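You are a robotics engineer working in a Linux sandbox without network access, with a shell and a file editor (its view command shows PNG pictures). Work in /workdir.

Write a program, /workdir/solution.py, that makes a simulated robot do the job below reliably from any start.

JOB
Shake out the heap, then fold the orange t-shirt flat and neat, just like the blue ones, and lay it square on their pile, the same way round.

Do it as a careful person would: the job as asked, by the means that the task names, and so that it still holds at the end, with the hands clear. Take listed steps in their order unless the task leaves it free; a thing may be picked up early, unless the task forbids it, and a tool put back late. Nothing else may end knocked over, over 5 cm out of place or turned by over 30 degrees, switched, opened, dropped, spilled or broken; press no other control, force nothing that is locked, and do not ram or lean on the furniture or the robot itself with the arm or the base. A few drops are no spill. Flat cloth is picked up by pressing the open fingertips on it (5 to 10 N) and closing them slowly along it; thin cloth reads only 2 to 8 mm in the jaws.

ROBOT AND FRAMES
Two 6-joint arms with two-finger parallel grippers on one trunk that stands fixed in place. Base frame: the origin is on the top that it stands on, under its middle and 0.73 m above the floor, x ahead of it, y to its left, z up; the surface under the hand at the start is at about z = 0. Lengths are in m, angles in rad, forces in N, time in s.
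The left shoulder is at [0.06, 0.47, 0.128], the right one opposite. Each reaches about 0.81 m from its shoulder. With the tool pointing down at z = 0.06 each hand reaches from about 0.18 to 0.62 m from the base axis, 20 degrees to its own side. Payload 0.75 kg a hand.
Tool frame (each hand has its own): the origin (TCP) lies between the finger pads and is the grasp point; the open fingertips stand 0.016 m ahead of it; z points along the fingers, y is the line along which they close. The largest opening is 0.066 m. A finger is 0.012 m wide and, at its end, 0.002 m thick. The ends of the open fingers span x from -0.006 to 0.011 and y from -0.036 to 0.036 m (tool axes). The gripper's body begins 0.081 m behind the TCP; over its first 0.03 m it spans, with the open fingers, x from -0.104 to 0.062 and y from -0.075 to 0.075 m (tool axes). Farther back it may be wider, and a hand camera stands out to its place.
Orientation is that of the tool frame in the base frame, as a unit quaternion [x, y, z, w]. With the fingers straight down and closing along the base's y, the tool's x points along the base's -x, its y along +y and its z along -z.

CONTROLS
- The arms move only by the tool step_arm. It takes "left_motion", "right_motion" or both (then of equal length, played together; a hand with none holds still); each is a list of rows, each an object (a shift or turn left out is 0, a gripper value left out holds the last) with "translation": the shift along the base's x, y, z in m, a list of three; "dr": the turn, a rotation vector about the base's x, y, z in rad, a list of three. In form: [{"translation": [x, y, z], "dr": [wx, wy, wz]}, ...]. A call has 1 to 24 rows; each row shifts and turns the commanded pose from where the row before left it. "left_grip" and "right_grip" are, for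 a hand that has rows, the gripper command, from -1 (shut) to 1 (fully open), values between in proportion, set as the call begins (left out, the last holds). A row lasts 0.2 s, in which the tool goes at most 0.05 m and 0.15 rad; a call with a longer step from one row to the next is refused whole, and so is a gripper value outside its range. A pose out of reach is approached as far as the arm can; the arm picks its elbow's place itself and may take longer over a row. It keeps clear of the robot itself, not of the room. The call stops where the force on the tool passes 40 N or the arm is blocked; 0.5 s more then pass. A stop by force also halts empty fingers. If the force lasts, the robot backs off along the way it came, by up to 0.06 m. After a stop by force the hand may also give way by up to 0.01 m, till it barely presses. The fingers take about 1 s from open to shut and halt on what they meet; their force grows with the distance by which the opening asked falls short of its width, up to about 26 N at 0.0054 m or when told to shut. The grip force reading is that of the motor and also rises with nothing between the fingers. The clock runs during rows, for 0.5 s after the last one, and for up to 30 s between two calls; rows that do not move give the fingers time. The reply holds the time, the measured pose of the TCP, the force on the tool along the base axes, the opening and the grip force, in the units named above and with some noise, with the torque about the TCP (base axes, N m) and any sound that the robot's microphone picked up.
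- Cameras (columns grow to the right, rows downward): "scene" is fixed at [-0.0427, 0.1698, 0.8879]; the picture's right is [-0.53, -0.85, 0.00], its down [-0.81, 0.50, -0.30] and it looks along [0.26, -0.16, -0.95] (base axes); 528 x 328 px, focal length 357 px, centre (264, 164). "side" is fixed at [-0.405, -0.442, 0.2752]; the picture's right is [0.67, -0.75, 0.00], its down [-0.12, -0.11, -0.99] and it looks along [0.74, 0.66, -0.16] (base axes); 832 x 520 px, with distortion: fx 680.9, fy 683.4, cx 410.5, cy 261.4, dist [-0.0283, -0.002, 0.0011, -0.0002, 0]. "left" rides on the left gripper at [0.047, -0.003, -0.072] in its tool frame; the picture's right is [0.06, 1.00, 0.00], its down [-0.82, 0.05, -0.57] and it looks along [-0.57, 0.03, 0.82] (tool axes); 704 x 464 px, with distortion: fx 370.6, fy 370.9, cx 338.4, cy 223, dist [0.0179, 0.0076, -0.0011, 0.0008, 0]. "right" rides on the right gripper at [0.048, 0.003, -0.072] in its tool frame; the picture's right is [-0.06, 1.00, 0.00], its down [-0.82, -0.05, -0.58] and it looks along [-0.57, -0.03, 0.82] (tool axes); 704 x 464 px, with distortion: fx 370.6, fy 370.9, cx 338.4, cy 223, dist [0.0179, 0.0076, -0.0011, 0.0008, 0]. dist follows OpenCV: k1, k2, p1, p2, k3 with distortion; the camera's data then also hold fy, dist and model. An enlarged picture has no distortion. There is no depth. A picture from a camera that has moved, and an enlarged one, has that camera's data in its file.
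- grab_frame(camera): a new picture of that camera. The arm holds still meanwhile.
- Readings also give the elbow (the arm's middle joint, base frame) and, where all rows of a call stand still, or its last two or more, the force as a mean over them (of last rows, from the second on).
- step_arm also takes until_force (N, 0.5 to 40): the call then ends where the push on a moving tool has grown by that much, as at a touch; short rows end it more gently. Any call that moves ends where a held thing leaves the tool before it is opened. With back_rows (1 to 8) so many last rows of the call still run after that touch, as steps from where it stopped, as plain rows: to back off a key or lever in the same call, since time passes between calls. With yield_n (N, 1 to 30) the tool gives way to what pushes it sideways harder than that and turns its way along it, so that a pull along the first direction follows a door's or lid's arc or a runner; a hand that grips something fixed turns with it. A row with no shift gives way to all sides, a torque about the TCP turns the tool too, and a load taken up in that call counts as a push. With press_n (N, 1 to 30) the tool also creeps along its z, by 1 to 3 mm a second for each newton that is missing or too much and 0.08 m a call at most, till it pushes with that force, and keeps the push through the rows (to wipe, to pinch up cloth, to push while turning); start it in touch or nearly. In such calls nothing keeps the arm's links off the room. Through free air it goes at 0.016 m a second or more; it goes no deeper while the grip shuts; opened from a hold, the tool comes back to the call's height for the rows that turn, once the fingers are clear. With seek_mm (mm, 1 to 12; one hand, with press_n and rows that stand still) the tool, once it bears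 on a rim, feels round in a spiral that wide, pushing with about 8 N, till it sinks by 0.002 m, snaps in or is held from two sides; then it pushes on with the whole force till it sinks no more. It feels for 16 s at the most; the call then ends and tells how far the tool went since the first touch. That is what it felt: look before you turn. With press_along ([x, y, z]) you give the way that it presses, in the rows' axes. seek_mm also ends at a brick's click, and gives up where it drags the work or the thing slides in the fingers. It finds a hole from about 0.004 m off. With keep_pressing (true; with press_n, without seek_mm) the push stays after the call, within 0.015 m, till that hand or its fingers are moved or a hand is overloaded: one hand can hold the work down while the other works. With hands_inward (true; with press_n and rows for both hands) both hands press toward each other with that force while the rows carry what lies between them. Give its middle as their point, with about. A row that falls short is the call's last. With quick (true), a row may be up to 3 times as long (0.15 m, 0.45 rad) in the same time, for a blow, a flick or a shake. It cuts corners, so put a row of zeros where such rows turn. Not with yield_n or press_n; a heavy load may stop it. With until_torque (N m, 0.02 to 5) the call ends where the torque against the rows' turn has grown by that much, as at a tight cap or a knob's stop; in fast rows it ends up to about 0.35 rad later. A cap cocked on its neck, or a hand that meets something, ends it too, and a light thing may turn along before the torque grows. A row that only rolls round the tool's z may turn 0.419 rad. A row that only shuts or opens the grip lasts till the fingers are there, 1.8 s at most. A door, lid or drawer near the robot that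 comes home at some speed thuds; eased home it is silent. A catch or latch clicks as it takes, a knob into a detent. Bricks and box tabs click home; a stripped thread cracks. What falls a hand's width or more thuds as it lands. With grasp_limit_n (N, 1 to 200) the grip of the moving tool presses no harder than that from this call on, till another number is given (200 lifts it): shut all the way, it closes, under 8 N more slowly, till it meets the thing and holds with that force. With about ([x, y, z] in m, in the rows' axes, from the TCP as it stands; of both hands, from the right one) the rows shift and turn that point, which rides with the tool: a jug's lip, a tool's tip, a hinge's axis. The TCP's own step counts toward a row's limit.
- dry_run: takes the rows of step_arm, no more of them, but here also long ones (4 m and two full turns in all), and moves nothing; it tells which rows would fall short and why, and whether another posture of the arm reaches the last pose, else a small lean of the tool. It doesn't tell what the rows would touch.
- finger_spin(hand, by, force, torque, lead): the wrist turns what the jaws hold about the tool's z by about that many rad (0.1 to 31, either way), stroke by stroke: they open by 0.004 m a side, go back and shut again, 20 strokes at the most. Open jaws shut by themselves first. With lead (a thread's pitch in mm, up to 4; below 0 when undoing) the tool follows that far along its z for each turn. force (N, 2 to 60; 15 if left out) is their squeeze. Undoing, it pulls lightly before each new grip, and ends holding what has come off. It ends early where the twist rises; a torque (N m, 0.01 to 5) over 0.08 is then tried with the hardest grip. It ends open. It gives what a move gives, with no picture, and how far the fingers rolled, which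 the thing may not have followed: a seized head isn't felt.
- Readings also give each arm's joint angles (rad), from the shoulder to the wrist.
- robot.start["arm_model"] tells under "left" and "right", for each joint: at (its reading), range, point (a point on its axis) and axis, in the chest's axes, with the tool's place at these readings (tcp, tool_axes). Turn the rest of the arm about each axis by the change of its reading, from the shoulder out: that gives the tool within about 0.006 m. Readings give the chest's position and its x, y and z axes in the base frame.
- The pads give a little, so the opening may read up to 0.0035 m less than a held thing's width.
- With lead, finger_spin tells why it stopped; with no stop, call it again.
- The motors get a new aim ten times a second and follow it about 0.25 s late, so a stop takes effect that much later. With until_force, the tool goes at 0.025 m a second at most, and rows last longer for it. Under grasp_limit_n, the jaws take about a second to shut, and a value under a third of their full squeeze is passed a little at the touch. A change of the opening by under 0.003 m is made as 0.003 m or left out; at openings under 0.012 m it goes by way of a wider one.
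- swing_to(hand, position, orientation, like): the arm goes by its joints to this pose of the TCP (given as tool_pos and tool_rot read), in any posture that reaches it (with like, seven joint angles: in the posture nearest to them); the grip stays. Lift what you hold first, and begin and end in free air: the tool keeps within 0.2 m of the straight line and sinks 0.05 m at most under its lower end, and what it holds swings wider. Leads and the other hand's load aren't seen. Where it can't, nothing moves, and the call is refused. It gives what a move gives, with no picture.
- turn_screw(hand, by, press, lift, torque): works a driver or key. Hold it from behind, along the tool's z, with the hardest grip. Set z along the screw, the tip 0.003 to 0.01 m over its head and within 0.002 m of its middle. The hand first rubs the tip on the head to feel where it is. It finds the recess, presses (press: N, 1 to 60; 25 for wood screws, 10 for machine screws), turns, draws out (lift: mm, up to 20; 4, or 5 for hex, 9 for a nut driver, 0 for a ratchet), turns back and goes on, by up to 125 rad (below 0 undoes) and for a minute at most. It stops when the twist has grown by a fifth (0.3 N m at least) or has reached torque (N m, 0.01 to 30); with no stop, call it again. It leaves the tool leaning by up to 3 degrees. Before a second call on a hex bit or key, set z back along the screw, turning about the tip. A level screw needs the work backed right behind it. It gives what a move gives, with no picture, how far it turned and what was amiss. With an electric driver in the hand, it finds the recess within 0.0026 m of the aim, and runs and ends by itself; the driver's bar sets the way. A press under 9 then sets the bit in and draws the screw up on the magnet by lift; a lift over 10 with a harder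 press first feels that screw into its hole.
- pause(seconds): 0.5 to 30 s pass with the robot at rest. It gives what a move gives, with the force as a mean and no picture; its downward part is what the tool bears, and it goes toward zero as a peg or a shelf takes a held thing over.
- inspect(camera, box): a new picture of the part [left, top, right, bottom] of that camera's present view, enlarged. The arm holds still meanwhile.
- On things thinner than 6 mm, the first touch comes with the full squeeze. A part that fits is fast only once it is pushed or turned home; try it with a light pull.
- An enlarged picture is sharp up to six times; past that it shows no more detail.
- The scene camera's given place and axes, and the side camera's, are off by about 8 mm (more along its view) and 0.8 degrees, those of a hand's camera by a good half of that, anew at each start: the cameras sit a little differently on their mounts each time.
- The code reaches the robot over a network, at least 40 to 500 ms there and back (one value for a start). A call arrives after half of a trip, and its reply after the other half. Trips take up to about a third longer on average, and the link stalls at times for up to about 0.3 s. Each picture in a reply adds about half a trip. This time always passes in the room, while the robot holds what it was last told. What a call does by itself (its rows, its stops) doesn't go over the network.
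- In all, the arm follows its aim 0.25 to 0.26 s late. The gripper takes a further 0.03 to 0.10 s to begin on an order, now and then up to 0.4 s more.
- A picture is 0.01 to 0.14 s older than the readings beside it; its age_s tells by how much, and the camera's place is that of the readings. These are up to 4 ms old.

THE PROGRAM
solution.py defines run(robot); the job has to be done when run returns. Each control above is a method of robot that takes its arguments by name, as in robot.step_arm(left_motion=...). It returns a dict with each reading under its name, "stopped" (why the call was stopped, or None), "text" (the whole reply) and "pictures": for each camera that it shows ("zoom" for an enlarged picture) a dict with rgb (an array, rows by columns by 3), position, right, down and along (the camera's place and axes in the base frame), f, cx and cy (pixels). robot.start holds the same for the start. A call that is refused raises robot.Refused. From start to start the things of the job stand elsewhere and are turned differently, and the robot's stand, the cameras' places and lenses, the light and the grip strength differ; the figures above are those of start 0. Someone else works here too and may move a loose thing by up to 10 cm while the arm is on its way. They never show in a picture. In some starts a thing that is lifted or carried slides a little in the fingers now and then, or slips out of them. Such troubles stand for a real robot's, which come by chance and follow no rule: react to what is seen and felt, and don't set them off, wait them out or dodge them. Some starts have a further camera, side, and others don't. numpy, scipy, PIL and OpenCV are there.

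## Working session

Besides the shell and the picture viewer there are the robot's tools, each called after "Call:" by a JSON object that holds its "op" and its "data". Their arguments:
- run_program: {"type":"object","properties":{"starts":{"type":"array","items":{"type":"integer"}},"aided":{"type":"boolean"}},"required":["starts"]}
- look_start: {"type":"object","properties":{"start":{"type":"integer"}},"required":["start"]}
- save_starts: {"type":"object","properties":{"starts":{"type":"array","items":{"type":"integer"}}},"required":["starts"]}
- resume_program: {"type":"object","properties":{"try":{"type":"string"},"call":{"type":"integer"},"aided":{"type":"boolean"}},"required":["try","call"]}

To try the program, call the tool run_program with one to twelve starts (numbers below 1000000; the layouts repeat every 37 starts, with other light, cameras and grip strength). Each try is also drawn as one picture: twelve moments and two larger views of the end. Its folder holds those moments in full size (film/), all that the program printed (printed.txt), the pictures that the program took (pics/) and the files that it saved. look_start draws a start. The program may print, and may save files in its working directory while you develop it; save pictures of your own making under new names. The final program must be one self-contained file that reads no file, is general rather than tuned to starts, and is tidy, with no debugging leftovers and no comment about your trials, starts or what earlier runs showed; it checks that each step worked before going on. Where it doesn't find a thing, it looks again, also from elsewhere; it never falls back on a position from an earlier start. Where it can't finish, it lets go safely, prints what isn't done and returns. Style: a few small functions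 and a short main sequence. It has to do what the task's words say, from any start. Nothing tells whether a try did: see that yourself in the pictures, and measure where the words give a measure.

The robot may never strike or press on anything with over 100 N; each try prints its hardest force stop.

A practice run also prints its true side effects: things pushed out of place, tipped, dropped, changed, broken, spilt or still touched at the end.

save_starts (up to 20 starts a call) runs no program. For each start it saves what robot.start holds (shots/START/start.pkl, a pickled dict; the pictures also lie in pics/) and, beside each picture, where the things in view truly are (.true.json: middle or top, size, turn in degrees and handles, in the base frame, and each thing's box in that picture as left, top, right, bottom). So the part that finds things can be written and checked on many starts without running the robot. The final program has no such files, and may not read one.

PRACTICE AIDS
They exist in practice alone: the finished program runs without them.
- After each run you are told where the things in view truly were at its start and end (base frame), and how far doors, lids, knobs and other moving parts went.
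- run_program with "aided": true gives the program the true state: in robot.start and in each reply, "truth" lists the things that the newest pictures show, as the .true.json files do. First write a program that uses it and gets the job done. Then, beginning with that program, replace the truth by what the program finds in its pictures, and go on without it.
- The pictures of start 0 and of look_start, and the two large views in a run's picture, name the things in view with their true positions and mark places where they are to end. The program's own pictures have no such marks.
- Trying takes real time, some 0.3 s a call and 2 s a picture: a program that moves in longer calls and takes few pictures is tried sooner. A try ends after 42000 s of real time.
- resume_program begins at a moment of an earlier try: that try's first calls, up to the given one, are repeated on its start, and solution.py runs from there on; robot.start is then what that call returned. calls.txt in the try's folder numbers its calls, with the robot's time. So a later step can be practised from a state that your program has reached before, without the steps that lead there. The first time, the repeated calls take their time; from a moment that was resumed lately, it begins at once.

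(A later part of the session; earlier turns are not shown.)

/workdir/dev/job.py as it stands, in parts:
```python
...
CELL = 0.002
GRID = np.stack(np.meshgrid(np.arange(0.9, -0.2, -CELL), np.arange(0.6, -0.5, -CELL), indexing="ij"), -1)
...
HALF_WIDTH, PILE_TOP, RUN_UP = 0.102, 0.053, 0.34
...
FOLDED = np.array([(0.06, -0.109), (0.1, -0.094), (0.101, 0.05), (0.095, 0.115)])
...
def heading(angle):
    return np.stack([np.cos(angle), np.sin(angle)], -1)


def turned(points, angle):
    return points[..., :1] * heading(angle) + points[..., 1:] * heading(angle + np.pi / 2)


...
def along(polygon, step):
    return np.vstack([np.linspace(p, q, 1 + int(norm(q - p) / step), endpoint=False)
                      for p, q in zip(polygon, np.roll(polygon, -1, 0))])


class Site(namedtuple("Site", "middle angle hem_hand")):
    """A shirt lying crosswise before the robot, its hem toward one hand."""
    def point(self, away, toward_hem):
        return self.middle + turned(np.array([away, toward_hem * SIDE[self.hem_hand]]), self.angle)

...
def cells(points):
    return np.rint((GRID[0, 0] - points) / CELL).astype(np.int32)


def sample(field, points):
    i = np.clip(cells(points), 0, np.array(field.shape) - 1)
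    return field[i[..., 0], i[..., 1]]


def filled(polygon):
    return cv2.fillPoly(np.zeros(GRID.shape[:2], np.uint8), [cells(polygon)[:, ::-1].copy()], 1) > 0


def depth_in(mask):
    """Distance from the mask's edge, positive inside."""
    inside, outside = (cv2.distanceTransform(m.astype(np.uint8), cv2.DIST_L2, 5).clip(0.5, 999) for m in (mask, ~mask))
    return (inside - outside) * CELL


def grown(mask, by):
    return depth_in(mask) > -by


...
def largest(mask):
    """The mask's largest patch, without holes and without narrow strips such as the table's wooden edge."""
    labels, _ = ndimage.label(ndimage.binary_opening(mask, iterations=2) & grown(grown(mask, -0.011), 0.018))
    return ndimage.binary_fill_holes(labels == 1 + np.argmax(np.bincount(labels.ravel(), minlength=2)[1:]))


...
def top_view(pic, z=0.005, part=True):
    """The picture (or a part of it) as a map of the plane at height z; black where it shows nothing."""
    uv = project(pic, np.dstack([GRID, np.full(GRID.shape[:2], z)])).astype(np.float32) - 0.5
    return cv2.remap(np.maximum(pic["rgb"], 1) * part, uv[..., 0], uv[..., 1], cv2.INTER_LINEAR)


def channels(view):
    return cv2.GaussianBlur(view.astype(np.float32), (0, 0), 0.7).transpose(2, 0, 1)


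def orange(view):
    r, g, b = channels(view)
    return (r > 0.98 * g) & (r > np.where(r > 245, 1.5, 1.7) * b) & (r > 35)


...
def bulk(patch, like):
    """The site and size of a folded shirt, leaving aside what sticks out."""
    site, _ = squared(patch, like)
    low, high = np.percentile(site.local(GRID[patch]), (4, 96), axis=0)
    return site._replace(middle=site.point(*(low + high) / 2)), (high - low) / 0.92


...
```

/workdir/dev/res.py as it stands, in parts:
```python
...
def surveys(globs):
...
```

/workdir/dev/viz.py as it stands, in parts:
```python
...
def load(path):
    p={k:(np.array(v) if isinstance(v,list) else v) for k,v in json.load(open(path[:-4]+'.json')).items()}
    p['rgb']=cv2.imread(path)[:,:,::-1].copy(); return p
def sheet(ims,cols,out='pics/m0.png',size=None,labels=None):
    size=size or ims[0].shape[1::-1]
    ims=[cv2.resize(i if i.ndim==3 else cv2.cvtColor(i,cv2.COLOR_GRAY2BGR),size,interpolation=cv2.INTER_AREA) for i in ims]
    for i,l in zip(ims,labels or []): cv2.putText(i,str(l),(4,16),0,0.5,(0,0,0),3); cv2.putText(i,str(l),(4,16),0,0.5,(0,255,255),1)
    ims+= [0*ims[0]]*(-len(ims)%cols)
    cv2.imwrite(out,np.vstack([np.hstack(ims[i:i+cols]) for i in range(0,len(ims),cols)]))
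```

View /workdir/pics/m0.png

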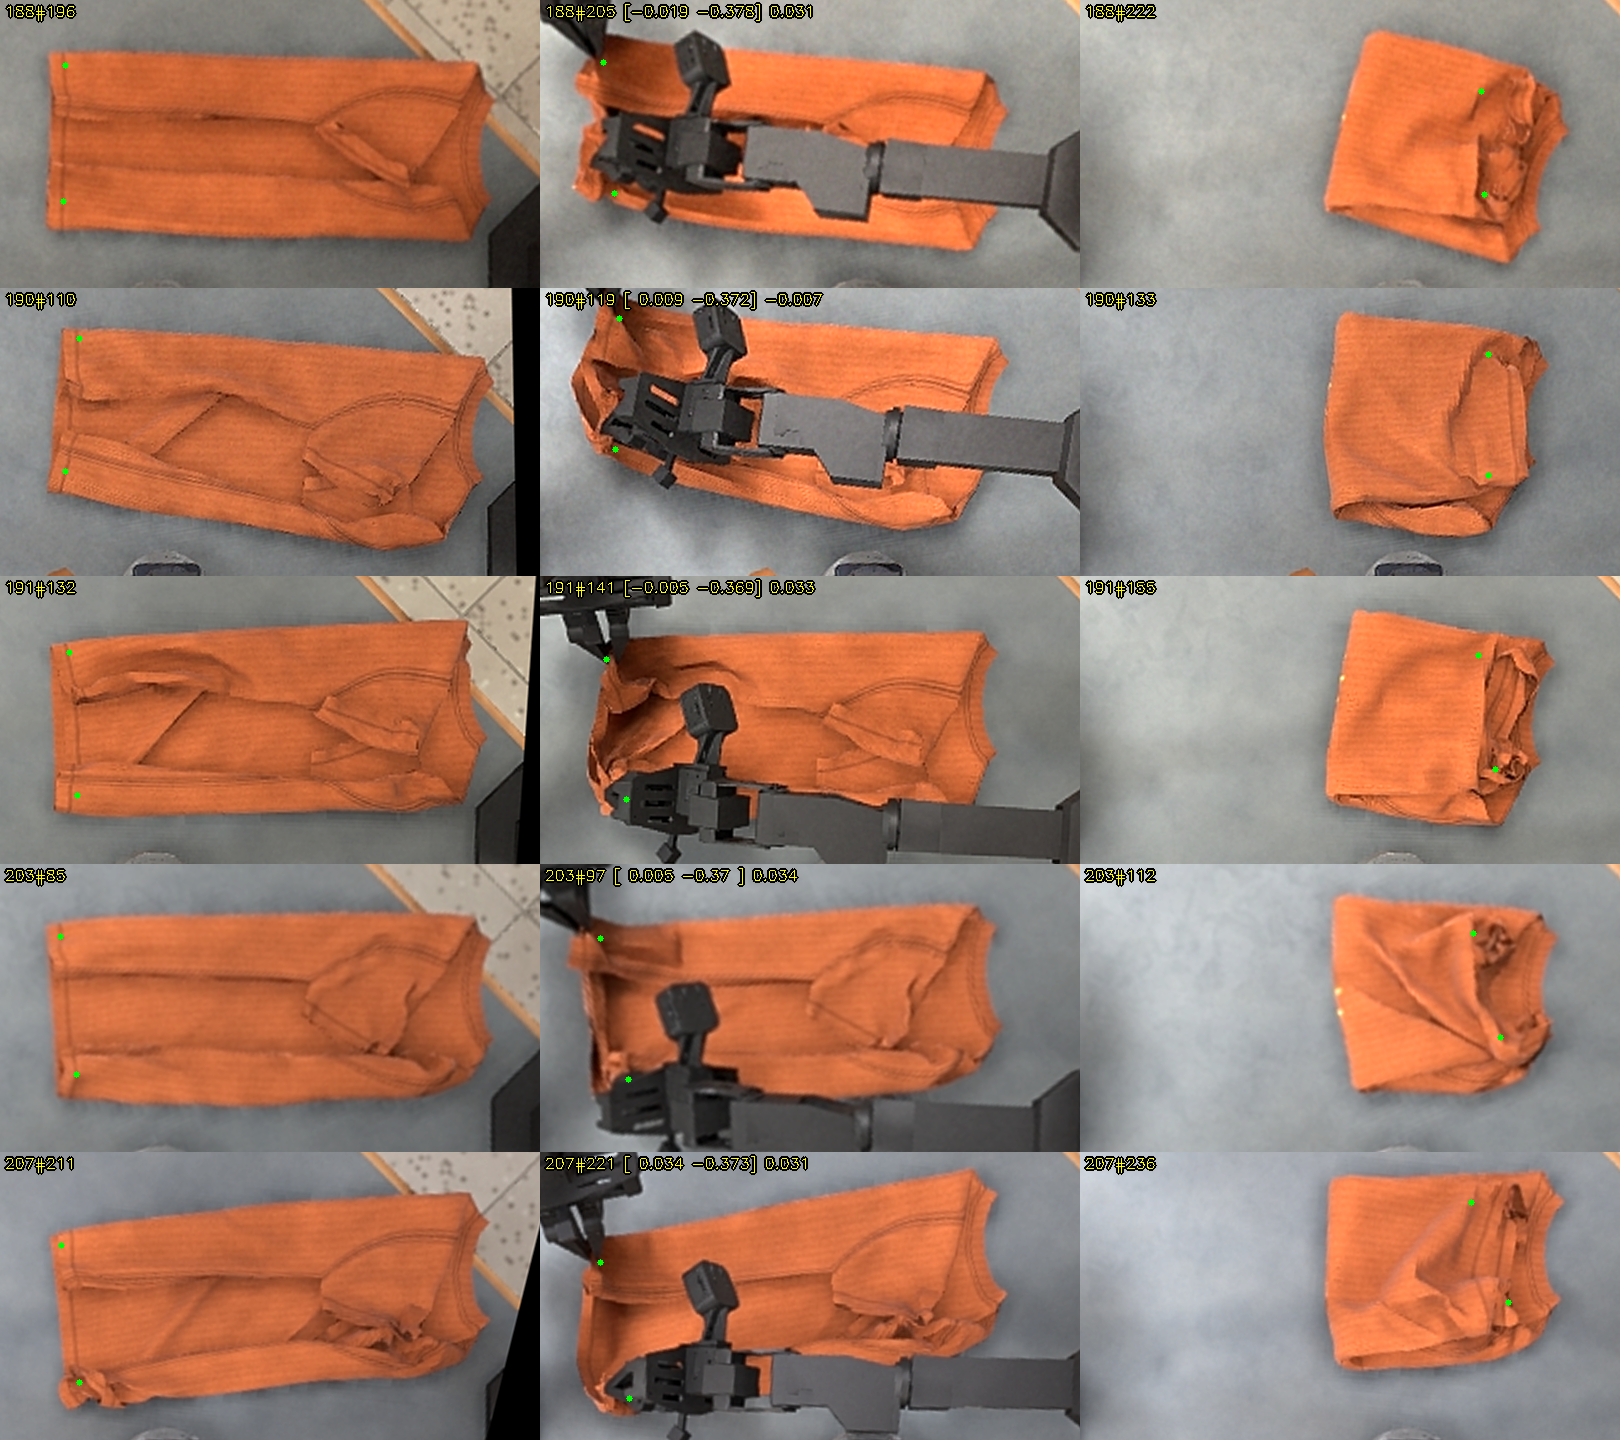

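```bash
cd /workdir; grep -n "grab_frame\|^result\|^short\|^span\|^pile" runs/047_start197/log.txt | tail -24 | cut -d: -f2 | cut -c1-60 | tr '\n' ';'; echo;  grep -n "grab_frame\|^result\|^short\|^span\|^pile" runs/047_start207/log.txt | tail -24 | cut -d: -f2 | cut -c1-60 | tr '\n' ';'; cat dev/stage.py
```

```text
211 grab_frame camera=scene w=4750;212 grab_frame camera=scene w=4751;217 grab_frame camera=scene w=4777;219 grab_frame camera=scene w=4804;221 grab_frame camera=side w=4840;222 grab_frame camera=scene w=4844;span 0.147 0.159 -0.02;227 grab_frame camera=side w=5067;228 grab_frame camera=scene w=5072;short 0.0;230 grab_frame camera=side w=5146;231 grab_frame camera=scene w=5152;233 grab_frame camera=side w=5219;234 grab_frame camera=scene w=5224;236 grab_frame camera=side w=5303;237 grab_frame camera=scene w=5308;241 grab_frame camera=side w=5418;242 grab_frame camera=scene w=5422;245 grab_frame camera=side w=5509;246 grab_frame camera=scene w=5515;251 grab_frame camera=left w=5577;result [0.    0.004] 0.14 [0.203 0.22 ] edge 0.015 blue 0.00;253 grab_frame camera=side w=5580;254 grab_frame camera=scene w=5581;
248 grab_frame camera=scene w=5618;254 grab_frame camera=scene w=5689;259 grab_frame camera=scene w=5714;261 grab_frame camera=scene w=5740;263 grab_frame camera=side w=5760;264 grab_frame camera=scene w=5763;span 0.165 0.167 0.01;269 grab_frame camera=side w=5906;270 grab_frame camera=scene w=5910;short 0.004;272 grab_frame camera=side w=5961;273 grab_frame camera=scene w=5965;275 grab_frame camera=side w=6015;276 grab_frame camera=scene w=6018;278 grab_frame camera=side w=6076;279 grab_frame camera=scene w=6080;283 grab_frame camera=side w=6154;284 grab_frame camera=scene w=6157;287 grab_frame camera=side w=6221;288 grab_frame camera=scene w=6225;293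 grab_frame camera=left w=6271;result [-0.003  0.008] 0.14 [0.202 0.228] edge 0.015 blue 0.;295 grab_frame camera=side w=6274;296 grab_frame camera=scene w=6275;"""stage.py GLOB: strip, packet, scoop and first survey of each landing, one to a column"""
import sys,re,glob,json; sys.path.insert(0,'/workdir/dev')
import viz
from at import pictures
from job import *
W=int(sys.argv[2]) if len(sys.argv)>2 else 200
def crop(f,mid,ang,z,hw,hl):
    pic=viz.load(f); a,b=np.meshgrid(np.linspace(-hw,hw,W),np.linspace(-hl,hl,int(W*hl/hw))); xy=mid+turned(np.dstack([a,-b]),ang)
    uv=project(pic,np.dstack([xy,np.full(a.shape,z)])).astype('f4')-0.5
    return cv2.remap(pic['rgb'][:,:,::-1].copy(),uv[...,0],uv[...,1],cv2.INTER_CUBIC)
cols=[]
for r in sorted(sum([glob.glob('/workdir/runs/'+g) for g in sys.argv[1].split(',')],[])):
    name=r.split('/')[-1]; P=pictures(name); col=[]; last={}
    for l in open(r+'/log.txt'):
        m=re.match(r'(\d+) grab_frame camera=(\w+)',l)
        if m: last[m[2]]=P[int(m[1])][0]
        if l.startswith('fit') and 'far' in l: left=np.cos(json.loads(re.search(r'\[.*?\]',l)[0])[2])>0
        m=re.match(r'(strip|packet) \[(.*?)\] (\S+)',l)
        if m:
            mid,ang=np.array(m[2].split(),float),float(m[3])+np.pi*left
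            col=[crop(last['scene'],mid,ang,0.01,0.15,0.27)] if m[1]=='strip' else col[:1]+[crop(last['scene'],mid,ang,0.01,0.15,0.15)]
        m=re.match(r'pile .* seen \[(.*?)\] (\S+)',l)
        if m: seen=np.array(m[1].split(),float),float(m[2])
        if l.startswith('result') and len(col)==2:
            o=np.vstack(col+[crop(last['left'],*seen,0.068,0.15,0.15)]); cv2.putText(o,name[9:],(2,16),0,0.6,(0,255,255),2); cols.append(o); col=[]
cv2.imwrite('/workdir/pics/m0.png',np.hstack(cols))
```

```bash
cd /workdir; timeout 200 python3 dev/at.py 6 310 0.19 047_197:222,228,231,242,246,251 047_207:264,270,273,284,288,293; grep -n "grab_frame\|^result\|^short\|^span\|^pile" runs/047_start216/log.txt | tail -27 | cut -d: -f2 | cut -c1-30 | tr '\n' ';'; dev/lg2 047_197 223 250 | cut -c1-230
```

```text
251 grab_frame camera=scene w=;254 grab_frame camera=side w=5;255 grab_frame camera=scene w=;span 0.145 0.171 -0.01;260 grab_frame camera=side w=5;261 grab_frame camera=scene w=;short 0.0;263 grab_frame camera=side w=6;264 grab_frame camera=scene w=;266 grab_frame camera=side w=6;267 grab_frame camera=scene w=;269 grab_frame camera=side w=6;270 grab_frame camera=scene w=;276 grab_frame camera=side w=6;277 grab_frame camera=scene w=;283 grab_frame camera=side w=6;284 grab_frame camera=scene w=;289 grab_frame camera=left w=6;result [-0.013 -0.001] -0.21 [;291 grab_frame camera=side w=6;292 grab_frame camera=scene w=;299 grab_frame camera=left w=6;result [-0.006 -0.001] -0.21 [;301 grab_frame camera=side w=6;302 grab_frame camera=scene w=;303 grab_frame camera=side w=6;304 grab_frame camera=scene w=;223 l=5 r=5 l=-1.0 r=-1.0 L[0.236,-0.063,0.026] F[-6.0,10.3,2.7] q=2.7 n=33 g=0.0064 R[0.236,-0.203,0.02] F[-3.9,-2.3,2.8] q=-0.8 n=33 g=0.0112
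224 l=8 r=8 L[0.215,-0.059,0.082] F[4.2,-9.0,-3.4] q=2.4 n=33 g=0.0064 R[0.213,-0.209,0.093] F[7.9,4.7,-5.7] q=-1.0 n=33 g=0.0111
225 l=1 r=1 L[0.214,-0.050,0.080] F[6.6,-11.6,-5.9] q=2.4 n=33 g=0.0064 R[0.213,-0.219,0.093] F[7.0,8.0,-8.7] q=-1.0 n=32 g=0.0111
226 l=20 press_n=5 L[0.213,-0.044,0.082] F[6.3,-13.9,-4.9] q=2.4 n=33 g=0.0064
span 0.147 0.159 -0.02
short 0.0
229 l=14 r=14 L[0.210,-0.059,0.262] F[-2.6,3.9,-7.1] q=2.5 n=32 g=0.0062 R[0.191,-0.217,0.256] F[4.2,0.1,-8.4] q=-2.1 n=32 g=0.0105
232 l=12 r=12 L[0.600,0.137,0.266] F[-0.3,-1.5,2.5] q=1.2 n=32 g=0.0062 R[0.479,0.042,0.249] F[-4.0,-10.0,0.6] q=1.1 n=32 g=0.01
235 l=15 r=15 L[0.607,0.141,0.249] F[-22.1,2.2,-1.7] q=-0.1 n=33 g=0.0062 R[0.483,0.043,0.248] F[-2.7,-6.9,-0.6] q=-1.3 n=31 g=0.0097
238 l=14 r=14 L[0.626,0.115,0.224] F[5.3,-1.5,-4.3] q=1.0 n=33 g=0.0062 R[0.500,0.023,0.230] F[7.4,9.2,-1.0] q=0.7 n=31 g=0.0096
239 l=2 r=2 L[0.627,0.117,0.245] F[-6.5,-1.4,-7.0] q=1.1 n=33 g=0.0062 R[0.506,0.020,0.239] F[1.0,-0.7,-5.2] q=0.6 n=31 g=0.0096
240 l=2 r=2 L[0.627,0.121,0.251] F[-6.2,-1.8,-7.3] q=1.1 n=32 g=0.0062 R[0.506,0.021,0.245] F[2.1,2.1,-6.2] q=0.5 n=31 g=0.0096
243 l=12 r=12 L[0.529,0.263,0.098] F[1.4,-2.3,2.7] q=-0.5 n=33 g=0.0062 R[0.403,0.155,0.093] F[-5.0,-12.1,3.6] q=-0.2 n=30 g=0.0095
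244 l=2 r=2 L[0.532,0.268,0.088] F[-16.7,-1.6,2.6] q=-0.5 n=33 g=0.0062 R[0.403,0.163,0.093] F[-4.1,-14.4,2.9] q=-0.3 n=31 g=0.0095
247 l=2 r=2 L[0.531,0.268,0.094] F[-3.2,-2.9,-6.6] q=-0.5 n=33 g=0.0062 R[0.406,0.159,0.086] F[0.7,4.0,-4.7] q=-0.6 n=30 g=0.0096
248 l=7 r=7 l=-0.18 r=-0.18 L[0.557,0.342,0.146] F[-18.4,-3.6,1.2] q=-0.4 n=0 g=0.0273 R[0.361,0.106,0.122] F[5.3,12.2,-5.4] q=-0.4 n=0 g=0.0267
249 l=14 r=14 l=-0.18 r=-0.18 Q L[0.289,0.420,0.203] F[7.9,-0.5,3.7] q=-0.0 n=0 g=0.0273 R[0.283,-0.418,0.200] F[9.4,2.2,2.3] q=-0.0 n=0 g=0.0267
250 l=10 l=1.0 Q L[0.464,0.227,0.436] F[-11.9,6.3,-14.0] q=2.7 n=0 g=0.066
```

View /workdir/pics/m0.png

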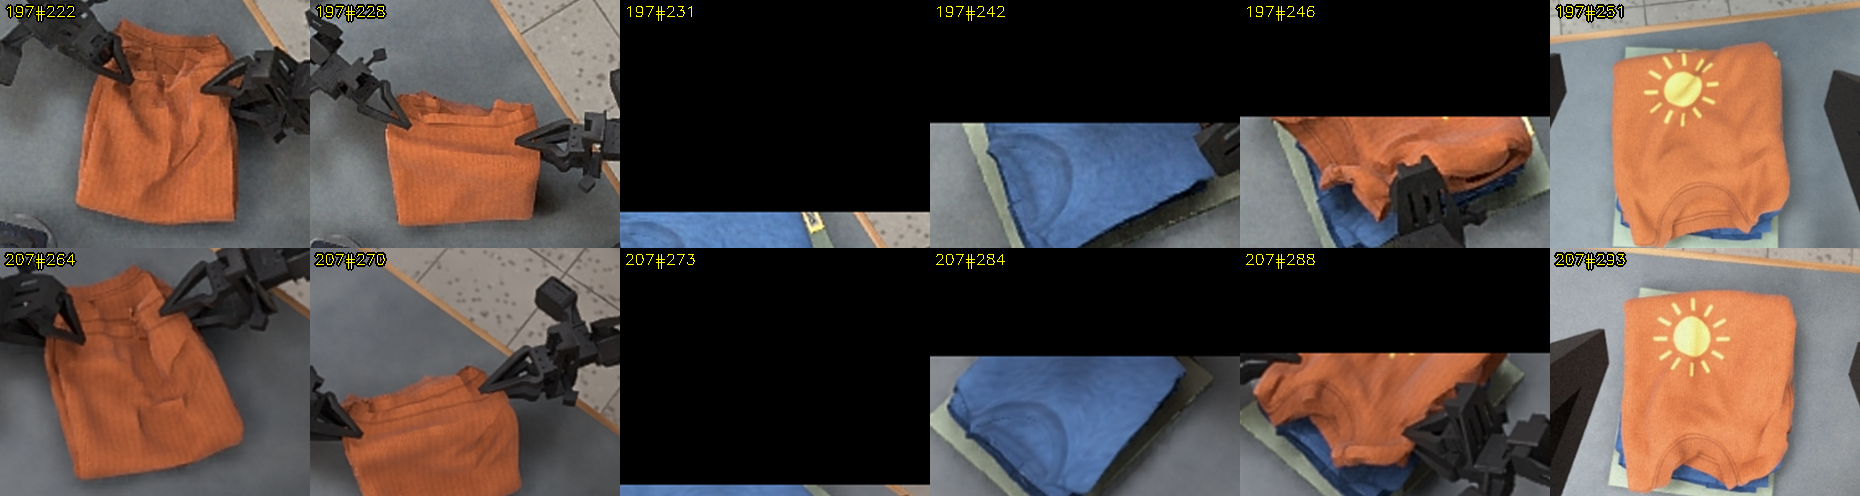

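```bash
cd /workdir; for d in runs/046* runs/047*; do echo -n "${d#*start}: "; grep -h "^crease\|^fit.*far\|^strip\|^neat" $d/log.txt | sed 's/{.*//; s/fit \[.*, \(.*\), \(.*\)\] \(\S*\) .*/FIT \1 \2 c\3/; s/strip \[[^]]*\] \S* /S/; s/fill.*//; s/crease //; s/neat.*mid/mid/' | tr '\n' ' ' | sed 's/  */ /g; s/-1 0.102 //g'; echo; done
```

```text
148: [-0.025 0.103] FIT 0.068 0.097 c0.16 1 0.104 [0.033 0.091] 1 0.104 [0.037 0.092] S[0.206 0.486] 
150: [-0. 0.109] [0.007 0.103] FIT 0.006 0.105 c0.18 1 0.101 [0.027 0.099] 1 0.101 [0.015 0.098] S[0.221 0.489] 
153: [0.006 0.109] [-0.001 0.103] FIT 3.161 0.104 c0.25 1 0.101 [0.003 0.106] 1 0.101 [-0.007 0.101] S[0.207 0.499] 
155: [-0.035 0.116] [-0.004 0.104] FIT -0.094 0.108 c0.42 1 0.1 [0.034 0.104] 1 0.1 [-0. 0.101] S[0.258 0.494] [0.007 0.114] [-0.016 0.103] FIT -0.015 0.104 c0.23 1 0.101 [0.04 0.097] 1 0.101 [0.029 0.097] S[0.214 0.491] 
157: 
158: [0.018 0.114] [-0.003 0.104] FIT 3.153 0.109 c0.16 1 0.099 [-0.015 0.114] 1 0.099 [-0.013 0.103] 1 0.099 [-0.011 0.099] S[0.222 0.488] 
161: [0.02 0.102] FIT -0.022 0.103 c0.08 1 0.102 [0.002 0.091] 1 0.102 [0.004 0.091] S[0.194 0.489] 
164: 
165: [-0.027 0.114] [0.008 0.1 ] FIT 3.112 0.108 c0.26 1 0.1 [-0.051 0.116] 1 0.1 [-0.032 0.101] 1 0.1 [-0.01 0.099] S[0.217 0.481] 
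169: [0.015 0.113] [-0.006 0.104] FIT 3.123 0.109 c0.49 1 0.099 [-0.035 0.112] 1 0.099 [-0.003 0.101] S[0.218 0.51 ] 
178: [-0.001 0.117] [-0.018 0.105] [0.017 0.099] FIT 3.14 0.101 c0.23 1 0.102 [-0.057 0.106] 1 0.102 [-0.031 0.101] S[0.202 0.492] 
182: [0.036 0.117] [0.017 0.102] FIT 3.162 0.104 c0.29 1 0.101 [-0.042 0.108] 1 0.101 [-0.008 0.101] S[0.214 0.482] 
188: [-0.064 0.097] [-0.017 0.099] FIT 3.221 0.113 c0.74 [-0.004 0.12 ] [-0.011 0.106] [0.006 0.103] FIT 3.153 0.105 c0.44 1 0.101 [-0.03 0.109] 1 0.101 [-0.018 0.099] 1 0.101 [-0.01 0.098] S[0.21 0.499] neat out 0.013 neat out 0.014 
190: [0.026 0.117] [-0.009 0.104] FIT 3.127 0.114 c0.24 1 0.097 [-0.011 0.121] 1 0.097 [-0.049 0.104] 1 0.097 [-0.029 0.097] S[0.229 0.488] 
191: [0.015 0.113] [0.003 0.103] FIT 3.15 0.105 c0.17 1 0.101 [-0.041 0.119] 1 0.101 [-0.032 0.104] 1 0.101 [-0.015 0.101] S[0.215 0.486] neat out 0.013 
194: None FIT 3.221 0.095 c0.37 1 0.105 [-0.035 0.113] 1 0.105 [-0.03 0.104] 1 0.105 [-0.02 0.102] S[0.214 0.481] neat out 0.011 neat out 0.011 
197: [0.016 0.118] [-0.014 0.104] [-0.003 0.102] FIT 3.161 0.101 c0.33 1 0.102 [-0.068 0.109] 1 0.102 [-0.043 0.102] 1 0.102 [-0.03 0.099] S[0.208 0.494] neat out 0.012 
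200: [-0.003 0.112] [0.011 0.106] [0.006 0.102] FIT 3.155 0.102 c0.31 1 0.102 [-0.001 0.1 ] S[0.212 0.487] neat out 0.012 
203: [-0.004 0.105] [-0.001 0.102] FIT 3.134 0.108 c0.26 1 0.1 [-0.018 0.102] 1 0.1 [-0.009 0.098] S[0.217 0.494] neat out 0.014 
207: [-0.012 0.1 ] [-0.002 0.1 ] FIT 3.219 0.099 c0.53 1 0.103 [-0.075 0.125] 1 0.103 [-0.063 0.11 ] 1 0.103 [-0.037 0.102] S[0.211 0.488] neat out 0.012 
210: [0.004 0.115] [-0.01 0.105] [0.002 0.101] FIT 3.172 0.102 c0.3 1 0.102 [-0.07 0.107] 1 0.102 [-0.029 0.101] S[0.206 0.496] neat out 0.007 
216: [0.033 0.107] [0.002 0.103] FIT 3.167 0.113 c0.16 FIT 3.179 0.105 c0.25 1 0.101 [0.008 0.094] 1 0.101 [0.008 0.096] S[0.208 0.496] neat out 0.013 neat out 0.011 
219: [0.018 0.107] [-0.013 0.104] FIT 3.147 0.104 c0.4 1 0.101 [-0.043 0.116] 1 0.101 [-0.02 0.103] 1 0.101 [-0.011 0.101] [0.059 0.113] [0.001 0.107] [-0.001 0.105] FIT 3.153 0.1 c0.21 1 0.103 [-0.098 0.113] 1 0.103 [-0.036 0.104] 1 0.103 [-0.028 0.101] S[0.204 0.475] 
220: None FIT 3.136 0.124 c0.13 
```

```bash
cd /workdir; cat dev/res.py; cat dev/sqt.py; timeout 250 python3 dev/res.py '044*,045*,046*,047*' 8 240
```

```text
"""res.py GLOB [cols W]: the survey pictures of each result, as maps round the shirt"""
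import sys,re,glob; sys.path.insert(0,'/workdir/dev')
import viz
from at import pictures
from job import *
def surveys(globs):
    for r in sorted(sum([glob.glob('/workdir/runs/'+g) for g in globs.split(',')],[])):
        name=r.split('/')[-1]; P=pictures(name)
        for l in open(r+'/log.txt'):
            m=re.match(r'(\d+) grab_frame camera=left',l)
            if m: n=int(m[1])
            m=re.match(r'pile .* seen \[(.*?)\] (\S+)',l)
            if m: seen=Site(np.array(m[1].split(),float),float(m[2]),'right')
            if l.startswith('result'): yield name.replace('_start','_')+'#%d'%n,viz.load(P[n][0]),seen,l
if __name__=='__main__':
    cols,W=(int(x) for x in sys.argv[2:4]) if len(sys.argv)>2 else (6,330); ims=[];L=[]
    for name,pic,seen,l in surveys(sys.argv[1]):
        a,b=np.meshgrid(np.linspace(-.16,.16,W),np.linspace(-.16,.16,W)); xy=seen.middle+turned(np.dstack([a,-b]),seen.angle)
        uv=project(pic,np.dstack([xy,np.full(a.shape,PILE_TOP+0.015)])).astype('f4')-0.5
        ims.append(cv2.remap(pic['rgb'][:,:,::-1].copy(),uv[...,0],uv[...,1],cv2.INTER_CUBIC)); L.append(name)
    viz.sheet(ims,cols,'/workdir/pics/m0.png',labels=L)
import sys; sys.path.insert(0,'/workdir/dev')
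import job
from res import *
class A:
    def go(s,*a,**k): pass
    def parked(s,h): pass
job.note=lambda *a:print(name,*a[1:],end=' ')
def sl(*a,**k): raise Setback('slide')
job.slide=sl
for name,pic,seen,l in surveys(sys.argv[1]):
    job.survey=lambda a,xy,z:top_view(pic,z)
    try: job.square_up(A(),seen,seen,[]); print('OK')
    except Setback as e: print(str(e)[-8:])
```

View /workdir/pics/m0.png

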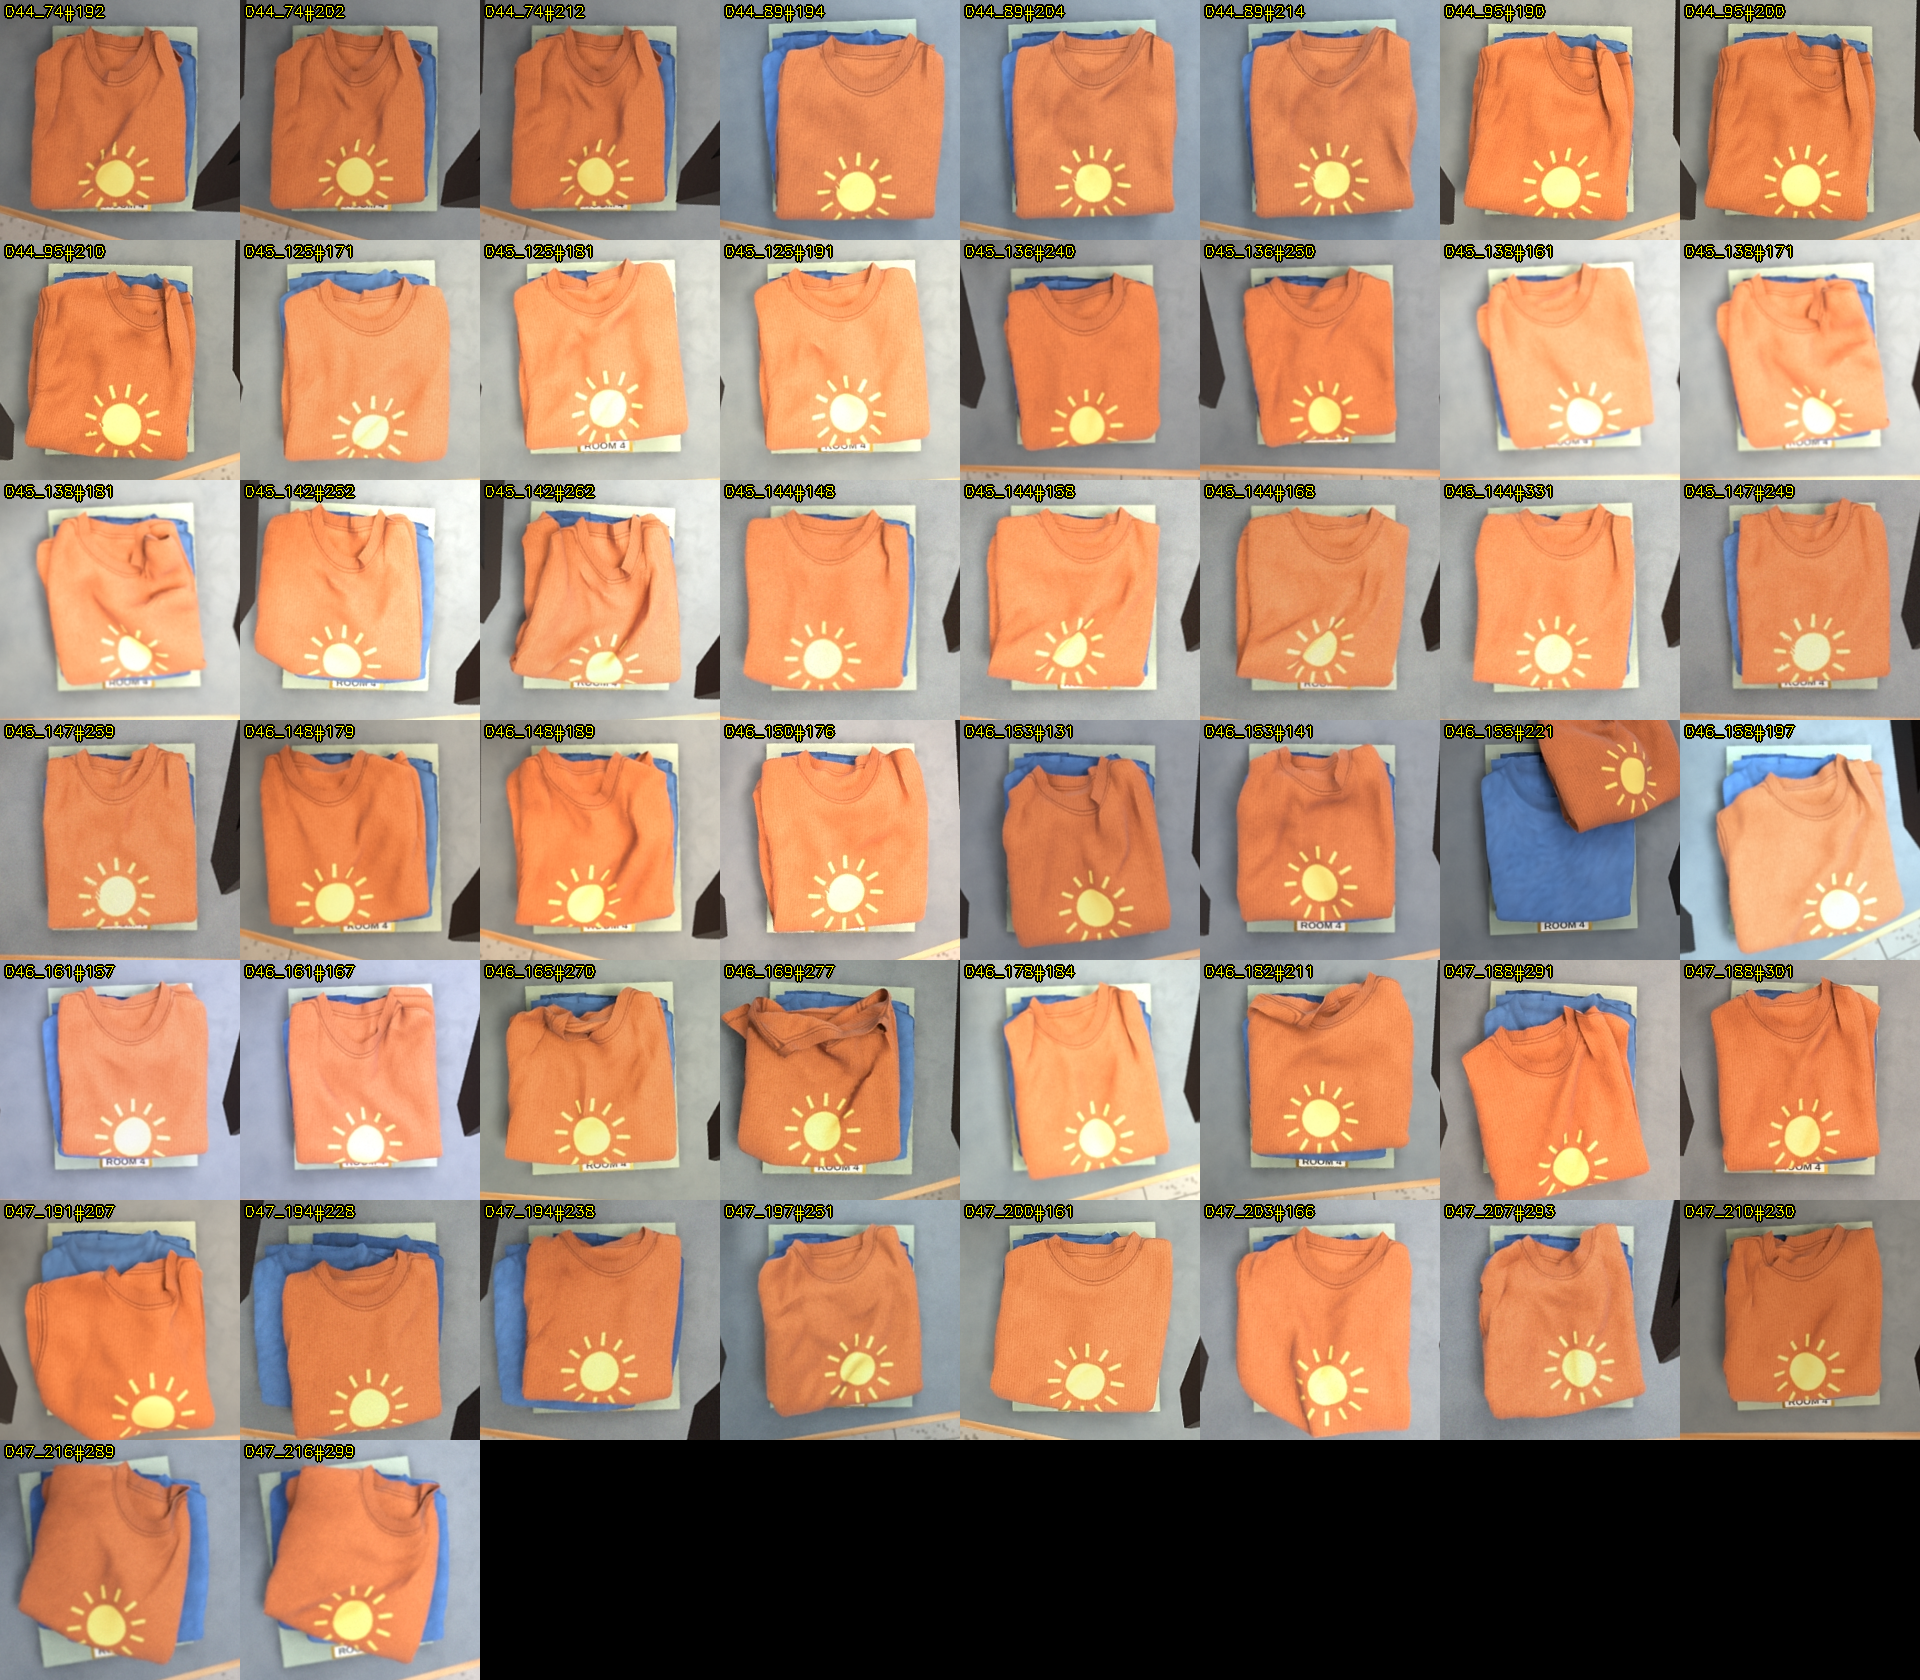

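```bash
cd /workdir; cat > dev/col2.py <<'E'
import sys,pickle,os; sys.path.insert(0,'/workdir/dev')
from res import *
if len(sys.argv)>1: pickle.dump([(n,top_view(p,PILE_TOP+0.015),tuple(s)) for n,p,s,l in surveys(sys.argv[1])],open('/tmp/sv.pkl','wb'))
def collar(view, cloth, site):
    log = np.log(channels(view)[1] + 1)
    seam = ndimage.maximum_filter((ndimage.grey_closing(log, 5) - log) * grown(cloth, -0.006), 3)
    lowest = np.array(list(product(np.arange(-0.06, 0.061, CELL), np.arange(-0.07, -0.025, CELL))))
    arc = 0.06 * (heading(np.linspace(0.75, np.pi - 0.75, 25)) - (0, 1))
    scores = np.percentile(sample(seam, site.middle + turned((lowest[:, None] + arc) * (1, -1), site.angle)), 25, axis=1)
    return lowest[scores.argmax()], scores.max(), arc
ims=[];L=[]
for name,view,seen in pickle.load(open('/tmp/sv.pkl','rb')):
    seen=Site(*seen); cloth=grown(grown(largest(orange(view)),0.06),-0.06); site,size=bulk(cloth,seen)
    low,sc,arc=collar(view,cloth,site)
    rim=np.array([seen.point(*q) for q in along(np.vstack([FOLDED,FOLDED[::-1]*(-1,1)]),0.02)])
    d=sample(depth_in(cloth),rim); d2=sample(depth_in(cloth),rim+site.middle-seen.middle)
    out=-depth_in(filled(rim))[cloth].min(); out2=-depth_in(filled(rim+site.middle-seen.middle))[cloth].min()
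    print(name,low.round(3),'%.3f'%sc,'miss %.3f out %.3f | centred %.3f %.3f turn %.2f'%(-d.min(),out,-d2.min(),out2,site.angle-seen.angle))
    o=view[:,:,::-1].astype('u1').copy()
    for q in arc+low: i=cells(site.point(*q)); o[i[0],i[1]]=(0,255,0)
    for i in cells(rim): o[i[0],i[1]]=(255,255,255)
    a,b=np.meshgrid(np.linspace(-.15,.15,190),np.linspace(-.15,.15,190)); ij=((GRID[0,0]-seen.middle-turned(np.dstack([a,-b]),seen.angle))/CELL).astype('f4')
    ims.append(cv2.remap(o,ij[...,1],ij[...,0],cv2.INTER_LINEAR)); L.append(name[4:]+' %.0f %.0f'%(low[0]*1000,sc*1000))
viz.sheet(ims,10,'/workdir/pics/m0.png',labels=L)
E
timeout 400 python3 dev/col2.py '044*,045*,046*,047*'
```

```text
044_74#192 [ 0.014 -0.064] 0.039 miss 0.021 out 0.021 | centred 0.010 0.013 turn 0.01
044_74#202 [ 0.02  -0.068] 0.037 miss 0.021 out 0.022 | centred 0.010 0.013 turn 0.01
044_74#212 [ 0.028 -0.07 ] 0.044 miss 0.021 out 0.021 | centred 0.011 0.013 turn 0.01
044_89#194 [ 0.004 -0.054] 0.069 miss 0.029 out 0.037 | centred 0.002 0.019 turn -0.04
044_89#204 [-0.002 -0.06 ] 0.050 miss 0.019 out 0.027 | centred 0.002 0.019 turn 0.01
044_89#214 [ 0.004 -0.054] 0.041 miss 0.013 out 0.027 | centred 0.005 0.020 turn 0.02
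044_95#190 [ 0.046 -0.056] 0.048 miss 0.009 out 0.031 | centred 0.008 0.019 turn -0.08
044_95#200 [ 0.038 -0.062] 0.059 miss 0.011 out 0.030 | centred 0.009 0.019 turn -0.09
044_95#210 [ 0.044 -0.06 ] 0.064 miss 0.010 out 0.029 | centred 0.008 0.018 turn -0.08
045_125#171 [ 0.006 -0.056] 0.060 miss 0.017 out 0.020 | centred 0.005 0.015 turn 0.01
045_125#181 [ 0.01 -0.07] 0.050 miss 0.015 out 0.023 | centred 0.009 0.020 turn 0.11
045_125#191 [ 0.018 -0.066] 0.061 miss 0.015 out 0.020 | centred 0.012 0.019 turn 0.08
045_136#240 [ 0.006 -0.046] 0.066 miss 0.019 out 0.007 | centred 0.021 0.009 turn 0.10
045_136#250 [ 0.004 -0.05 ] 0.058 miss 0.021 out 0.012 | centred 0.018 0.012 turn 0.09
045_138#161 [-0.006 -0.046] 0.044 miss 0.033 out 0.023 | centred 0.026 0.019 turn 0.20
045_138#171 [ 0.006 -0.046] 0.040 miss 0.027 out 0.017 | centred 0.027 0.015 turn 0.19
045_138#181 [ 0.06  -0.026] 0.036 miss 0.025 out 0.013 | centred 0.025 0.012 turn 0.16
045_142#252 [ 0.018 -0.032] 0.047 miss 0.033 out 0.037 | centred 0.022 0.012 turn -0.03
045_142#262 [ 0.032 -0.026] 0.043 miss 0.022 out 0.020 | centred 0.021 0.019 turn -0.03
045_144#148 [ 0.002 -0.056] 0.050 miss 0.016 out 0.030 | centred 0.012 0.012 turn -0.04
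045_144#158 [ 0.016 -0.056] 0.048 miss 0.012 out 0.023 | centred 0.010 0.015 turn -0.04
045_144#168 [ 0.02  -0.056] 0.061 miss 0.010 out 0.016 | centred 0.009 0.016 turn -0.05
045_144#331 [ 0.01 -0.06] 0.052 miss 0.013 out 0.017 | centred 0.010 0.013 turn -0.03
045_147#249 [-0.008 -0.07 ] 0.072 miss 0.021 out 0.025 | centred 0.013 0.015 turn 0.06
045_147#259 [-0.006 -0.054] 0.056 miss 0.016 out 0.016 | centred 0.013 0.015 turn 0.02
046_148#179 [-0.02  -0.054] 0.055 miss 0.023 out 0.032 | centred 0.011 0.018 turn 0.04
046_148#189 [-0.008 -0.044] 0.041 miss 0.015 out 0.023 | centred 0.012 0.015 turn 0.06
046_150#176 [ 0.004 -0.056] 0.049 miss 0.009 out 0.021 | centred 0.009 0.021 turn 0.06
046_153#131 [ 0.006 -0.062] 0.054 miss 0.026 out 0.025 | centred 0.015 0.018 turn 0.14
046_153#141 [ 0.004 -0.04 ] 0.050 miss 0.013 out 0.017 | centred 0.011 0.015 turn 0.00
046_155#221 [ 0.018 -0.034] 0.023 miss 0.175 out 0.132 | centred 0.042 0.005 turn 0.32
046_158#197 [ 0.028 -0.048] 0.048 miss 0.040 out 0.036 | centred 0.038 0.025 turn 0.23
046_161#157 [-0.002 -0.042] 0.048 miss 0.032 out 0.023 | centred 0.021 0.006 turn 0.01
046_161#167 [ 0.022 -0.07 ] 0.060 miss 0.022 out 0.017 | centred 0.018 0.012 turn 0.07
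046_165#270 [-0.008 -0.068] 0.162 miss 0.019 out 0.028 | centred 0.013 0.018 turn 0.07
046_169#277 [-0.032 -0.042] 0.137 miss 0.027 out 0.054 | centred 0.019 0.025 turn 0.04
046_178#184 [ 0.    -0.054] 0.039 miss 0.021 out 0.018 | centred 0.024 0.021 turn 0.17
046_182#211 [-0.044 -0.064] 0.151 miss 0.025 out 0.036 | centred 0.013 0.019 turn 0.07
047_188#291 [ 0.    -0.048] 0.070 miss 0.042 out 0.051 | centred 0.018 0.025 turn 0.20
047_188#301 [ 0.002 -0.056] 0.064 miss 0.012 out 0.025 | centred 0.009 0.022 turn 0.09
047_191#207 [ 0.056 -0.058] 0.064 miss 0.048 out 0.060 | centred 0.031 0.027 turn 0.16
047_194#228 [ 0.016 -0.054] 0.066 miss 0.040 out 0.050 | centred 0.019 0.021 turn 0.12
047_194#238 [ 0.01  -0.062] 0.065 miss 0.011 out 0.016 | centred 0.011 0.013 turn -0.02
047_197#251 [-0.012 -0.068] 0.046 miss 0.016 out 0.016 | centred 0.019 0.019 turn 0.14
047_200#161 [ 0.006 -0.06 ] 0.083 miss 0.007 out 0.022 | centred 0.013 0.022 turn -0.05
047_203#166 [ 0.02  -0.068] 0.068 miss 0.011 out 0.038 | centred 0.021 0.030 turn 0.02
047_207#293 [ 0.012 -0.068] 0.031 miss 0.017 out 0.019 | centred 0.018 0.027 turn 0.14
047_210#230 [-0.006 -0.054] 0.078 miss 0.013 out 0.024 | centred 0.009 0.016 turn 0.01
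047_216#289 [ 0.028 -0.064] 0.037 miss 0.021 out 0.032 | centred 0.029 0.022 turn -0.21
047_216#299 [ 0.032 -0.062] 0.053 miss 0.025 out 0.025 | centred 0.027 0.020 turn -0.21
```

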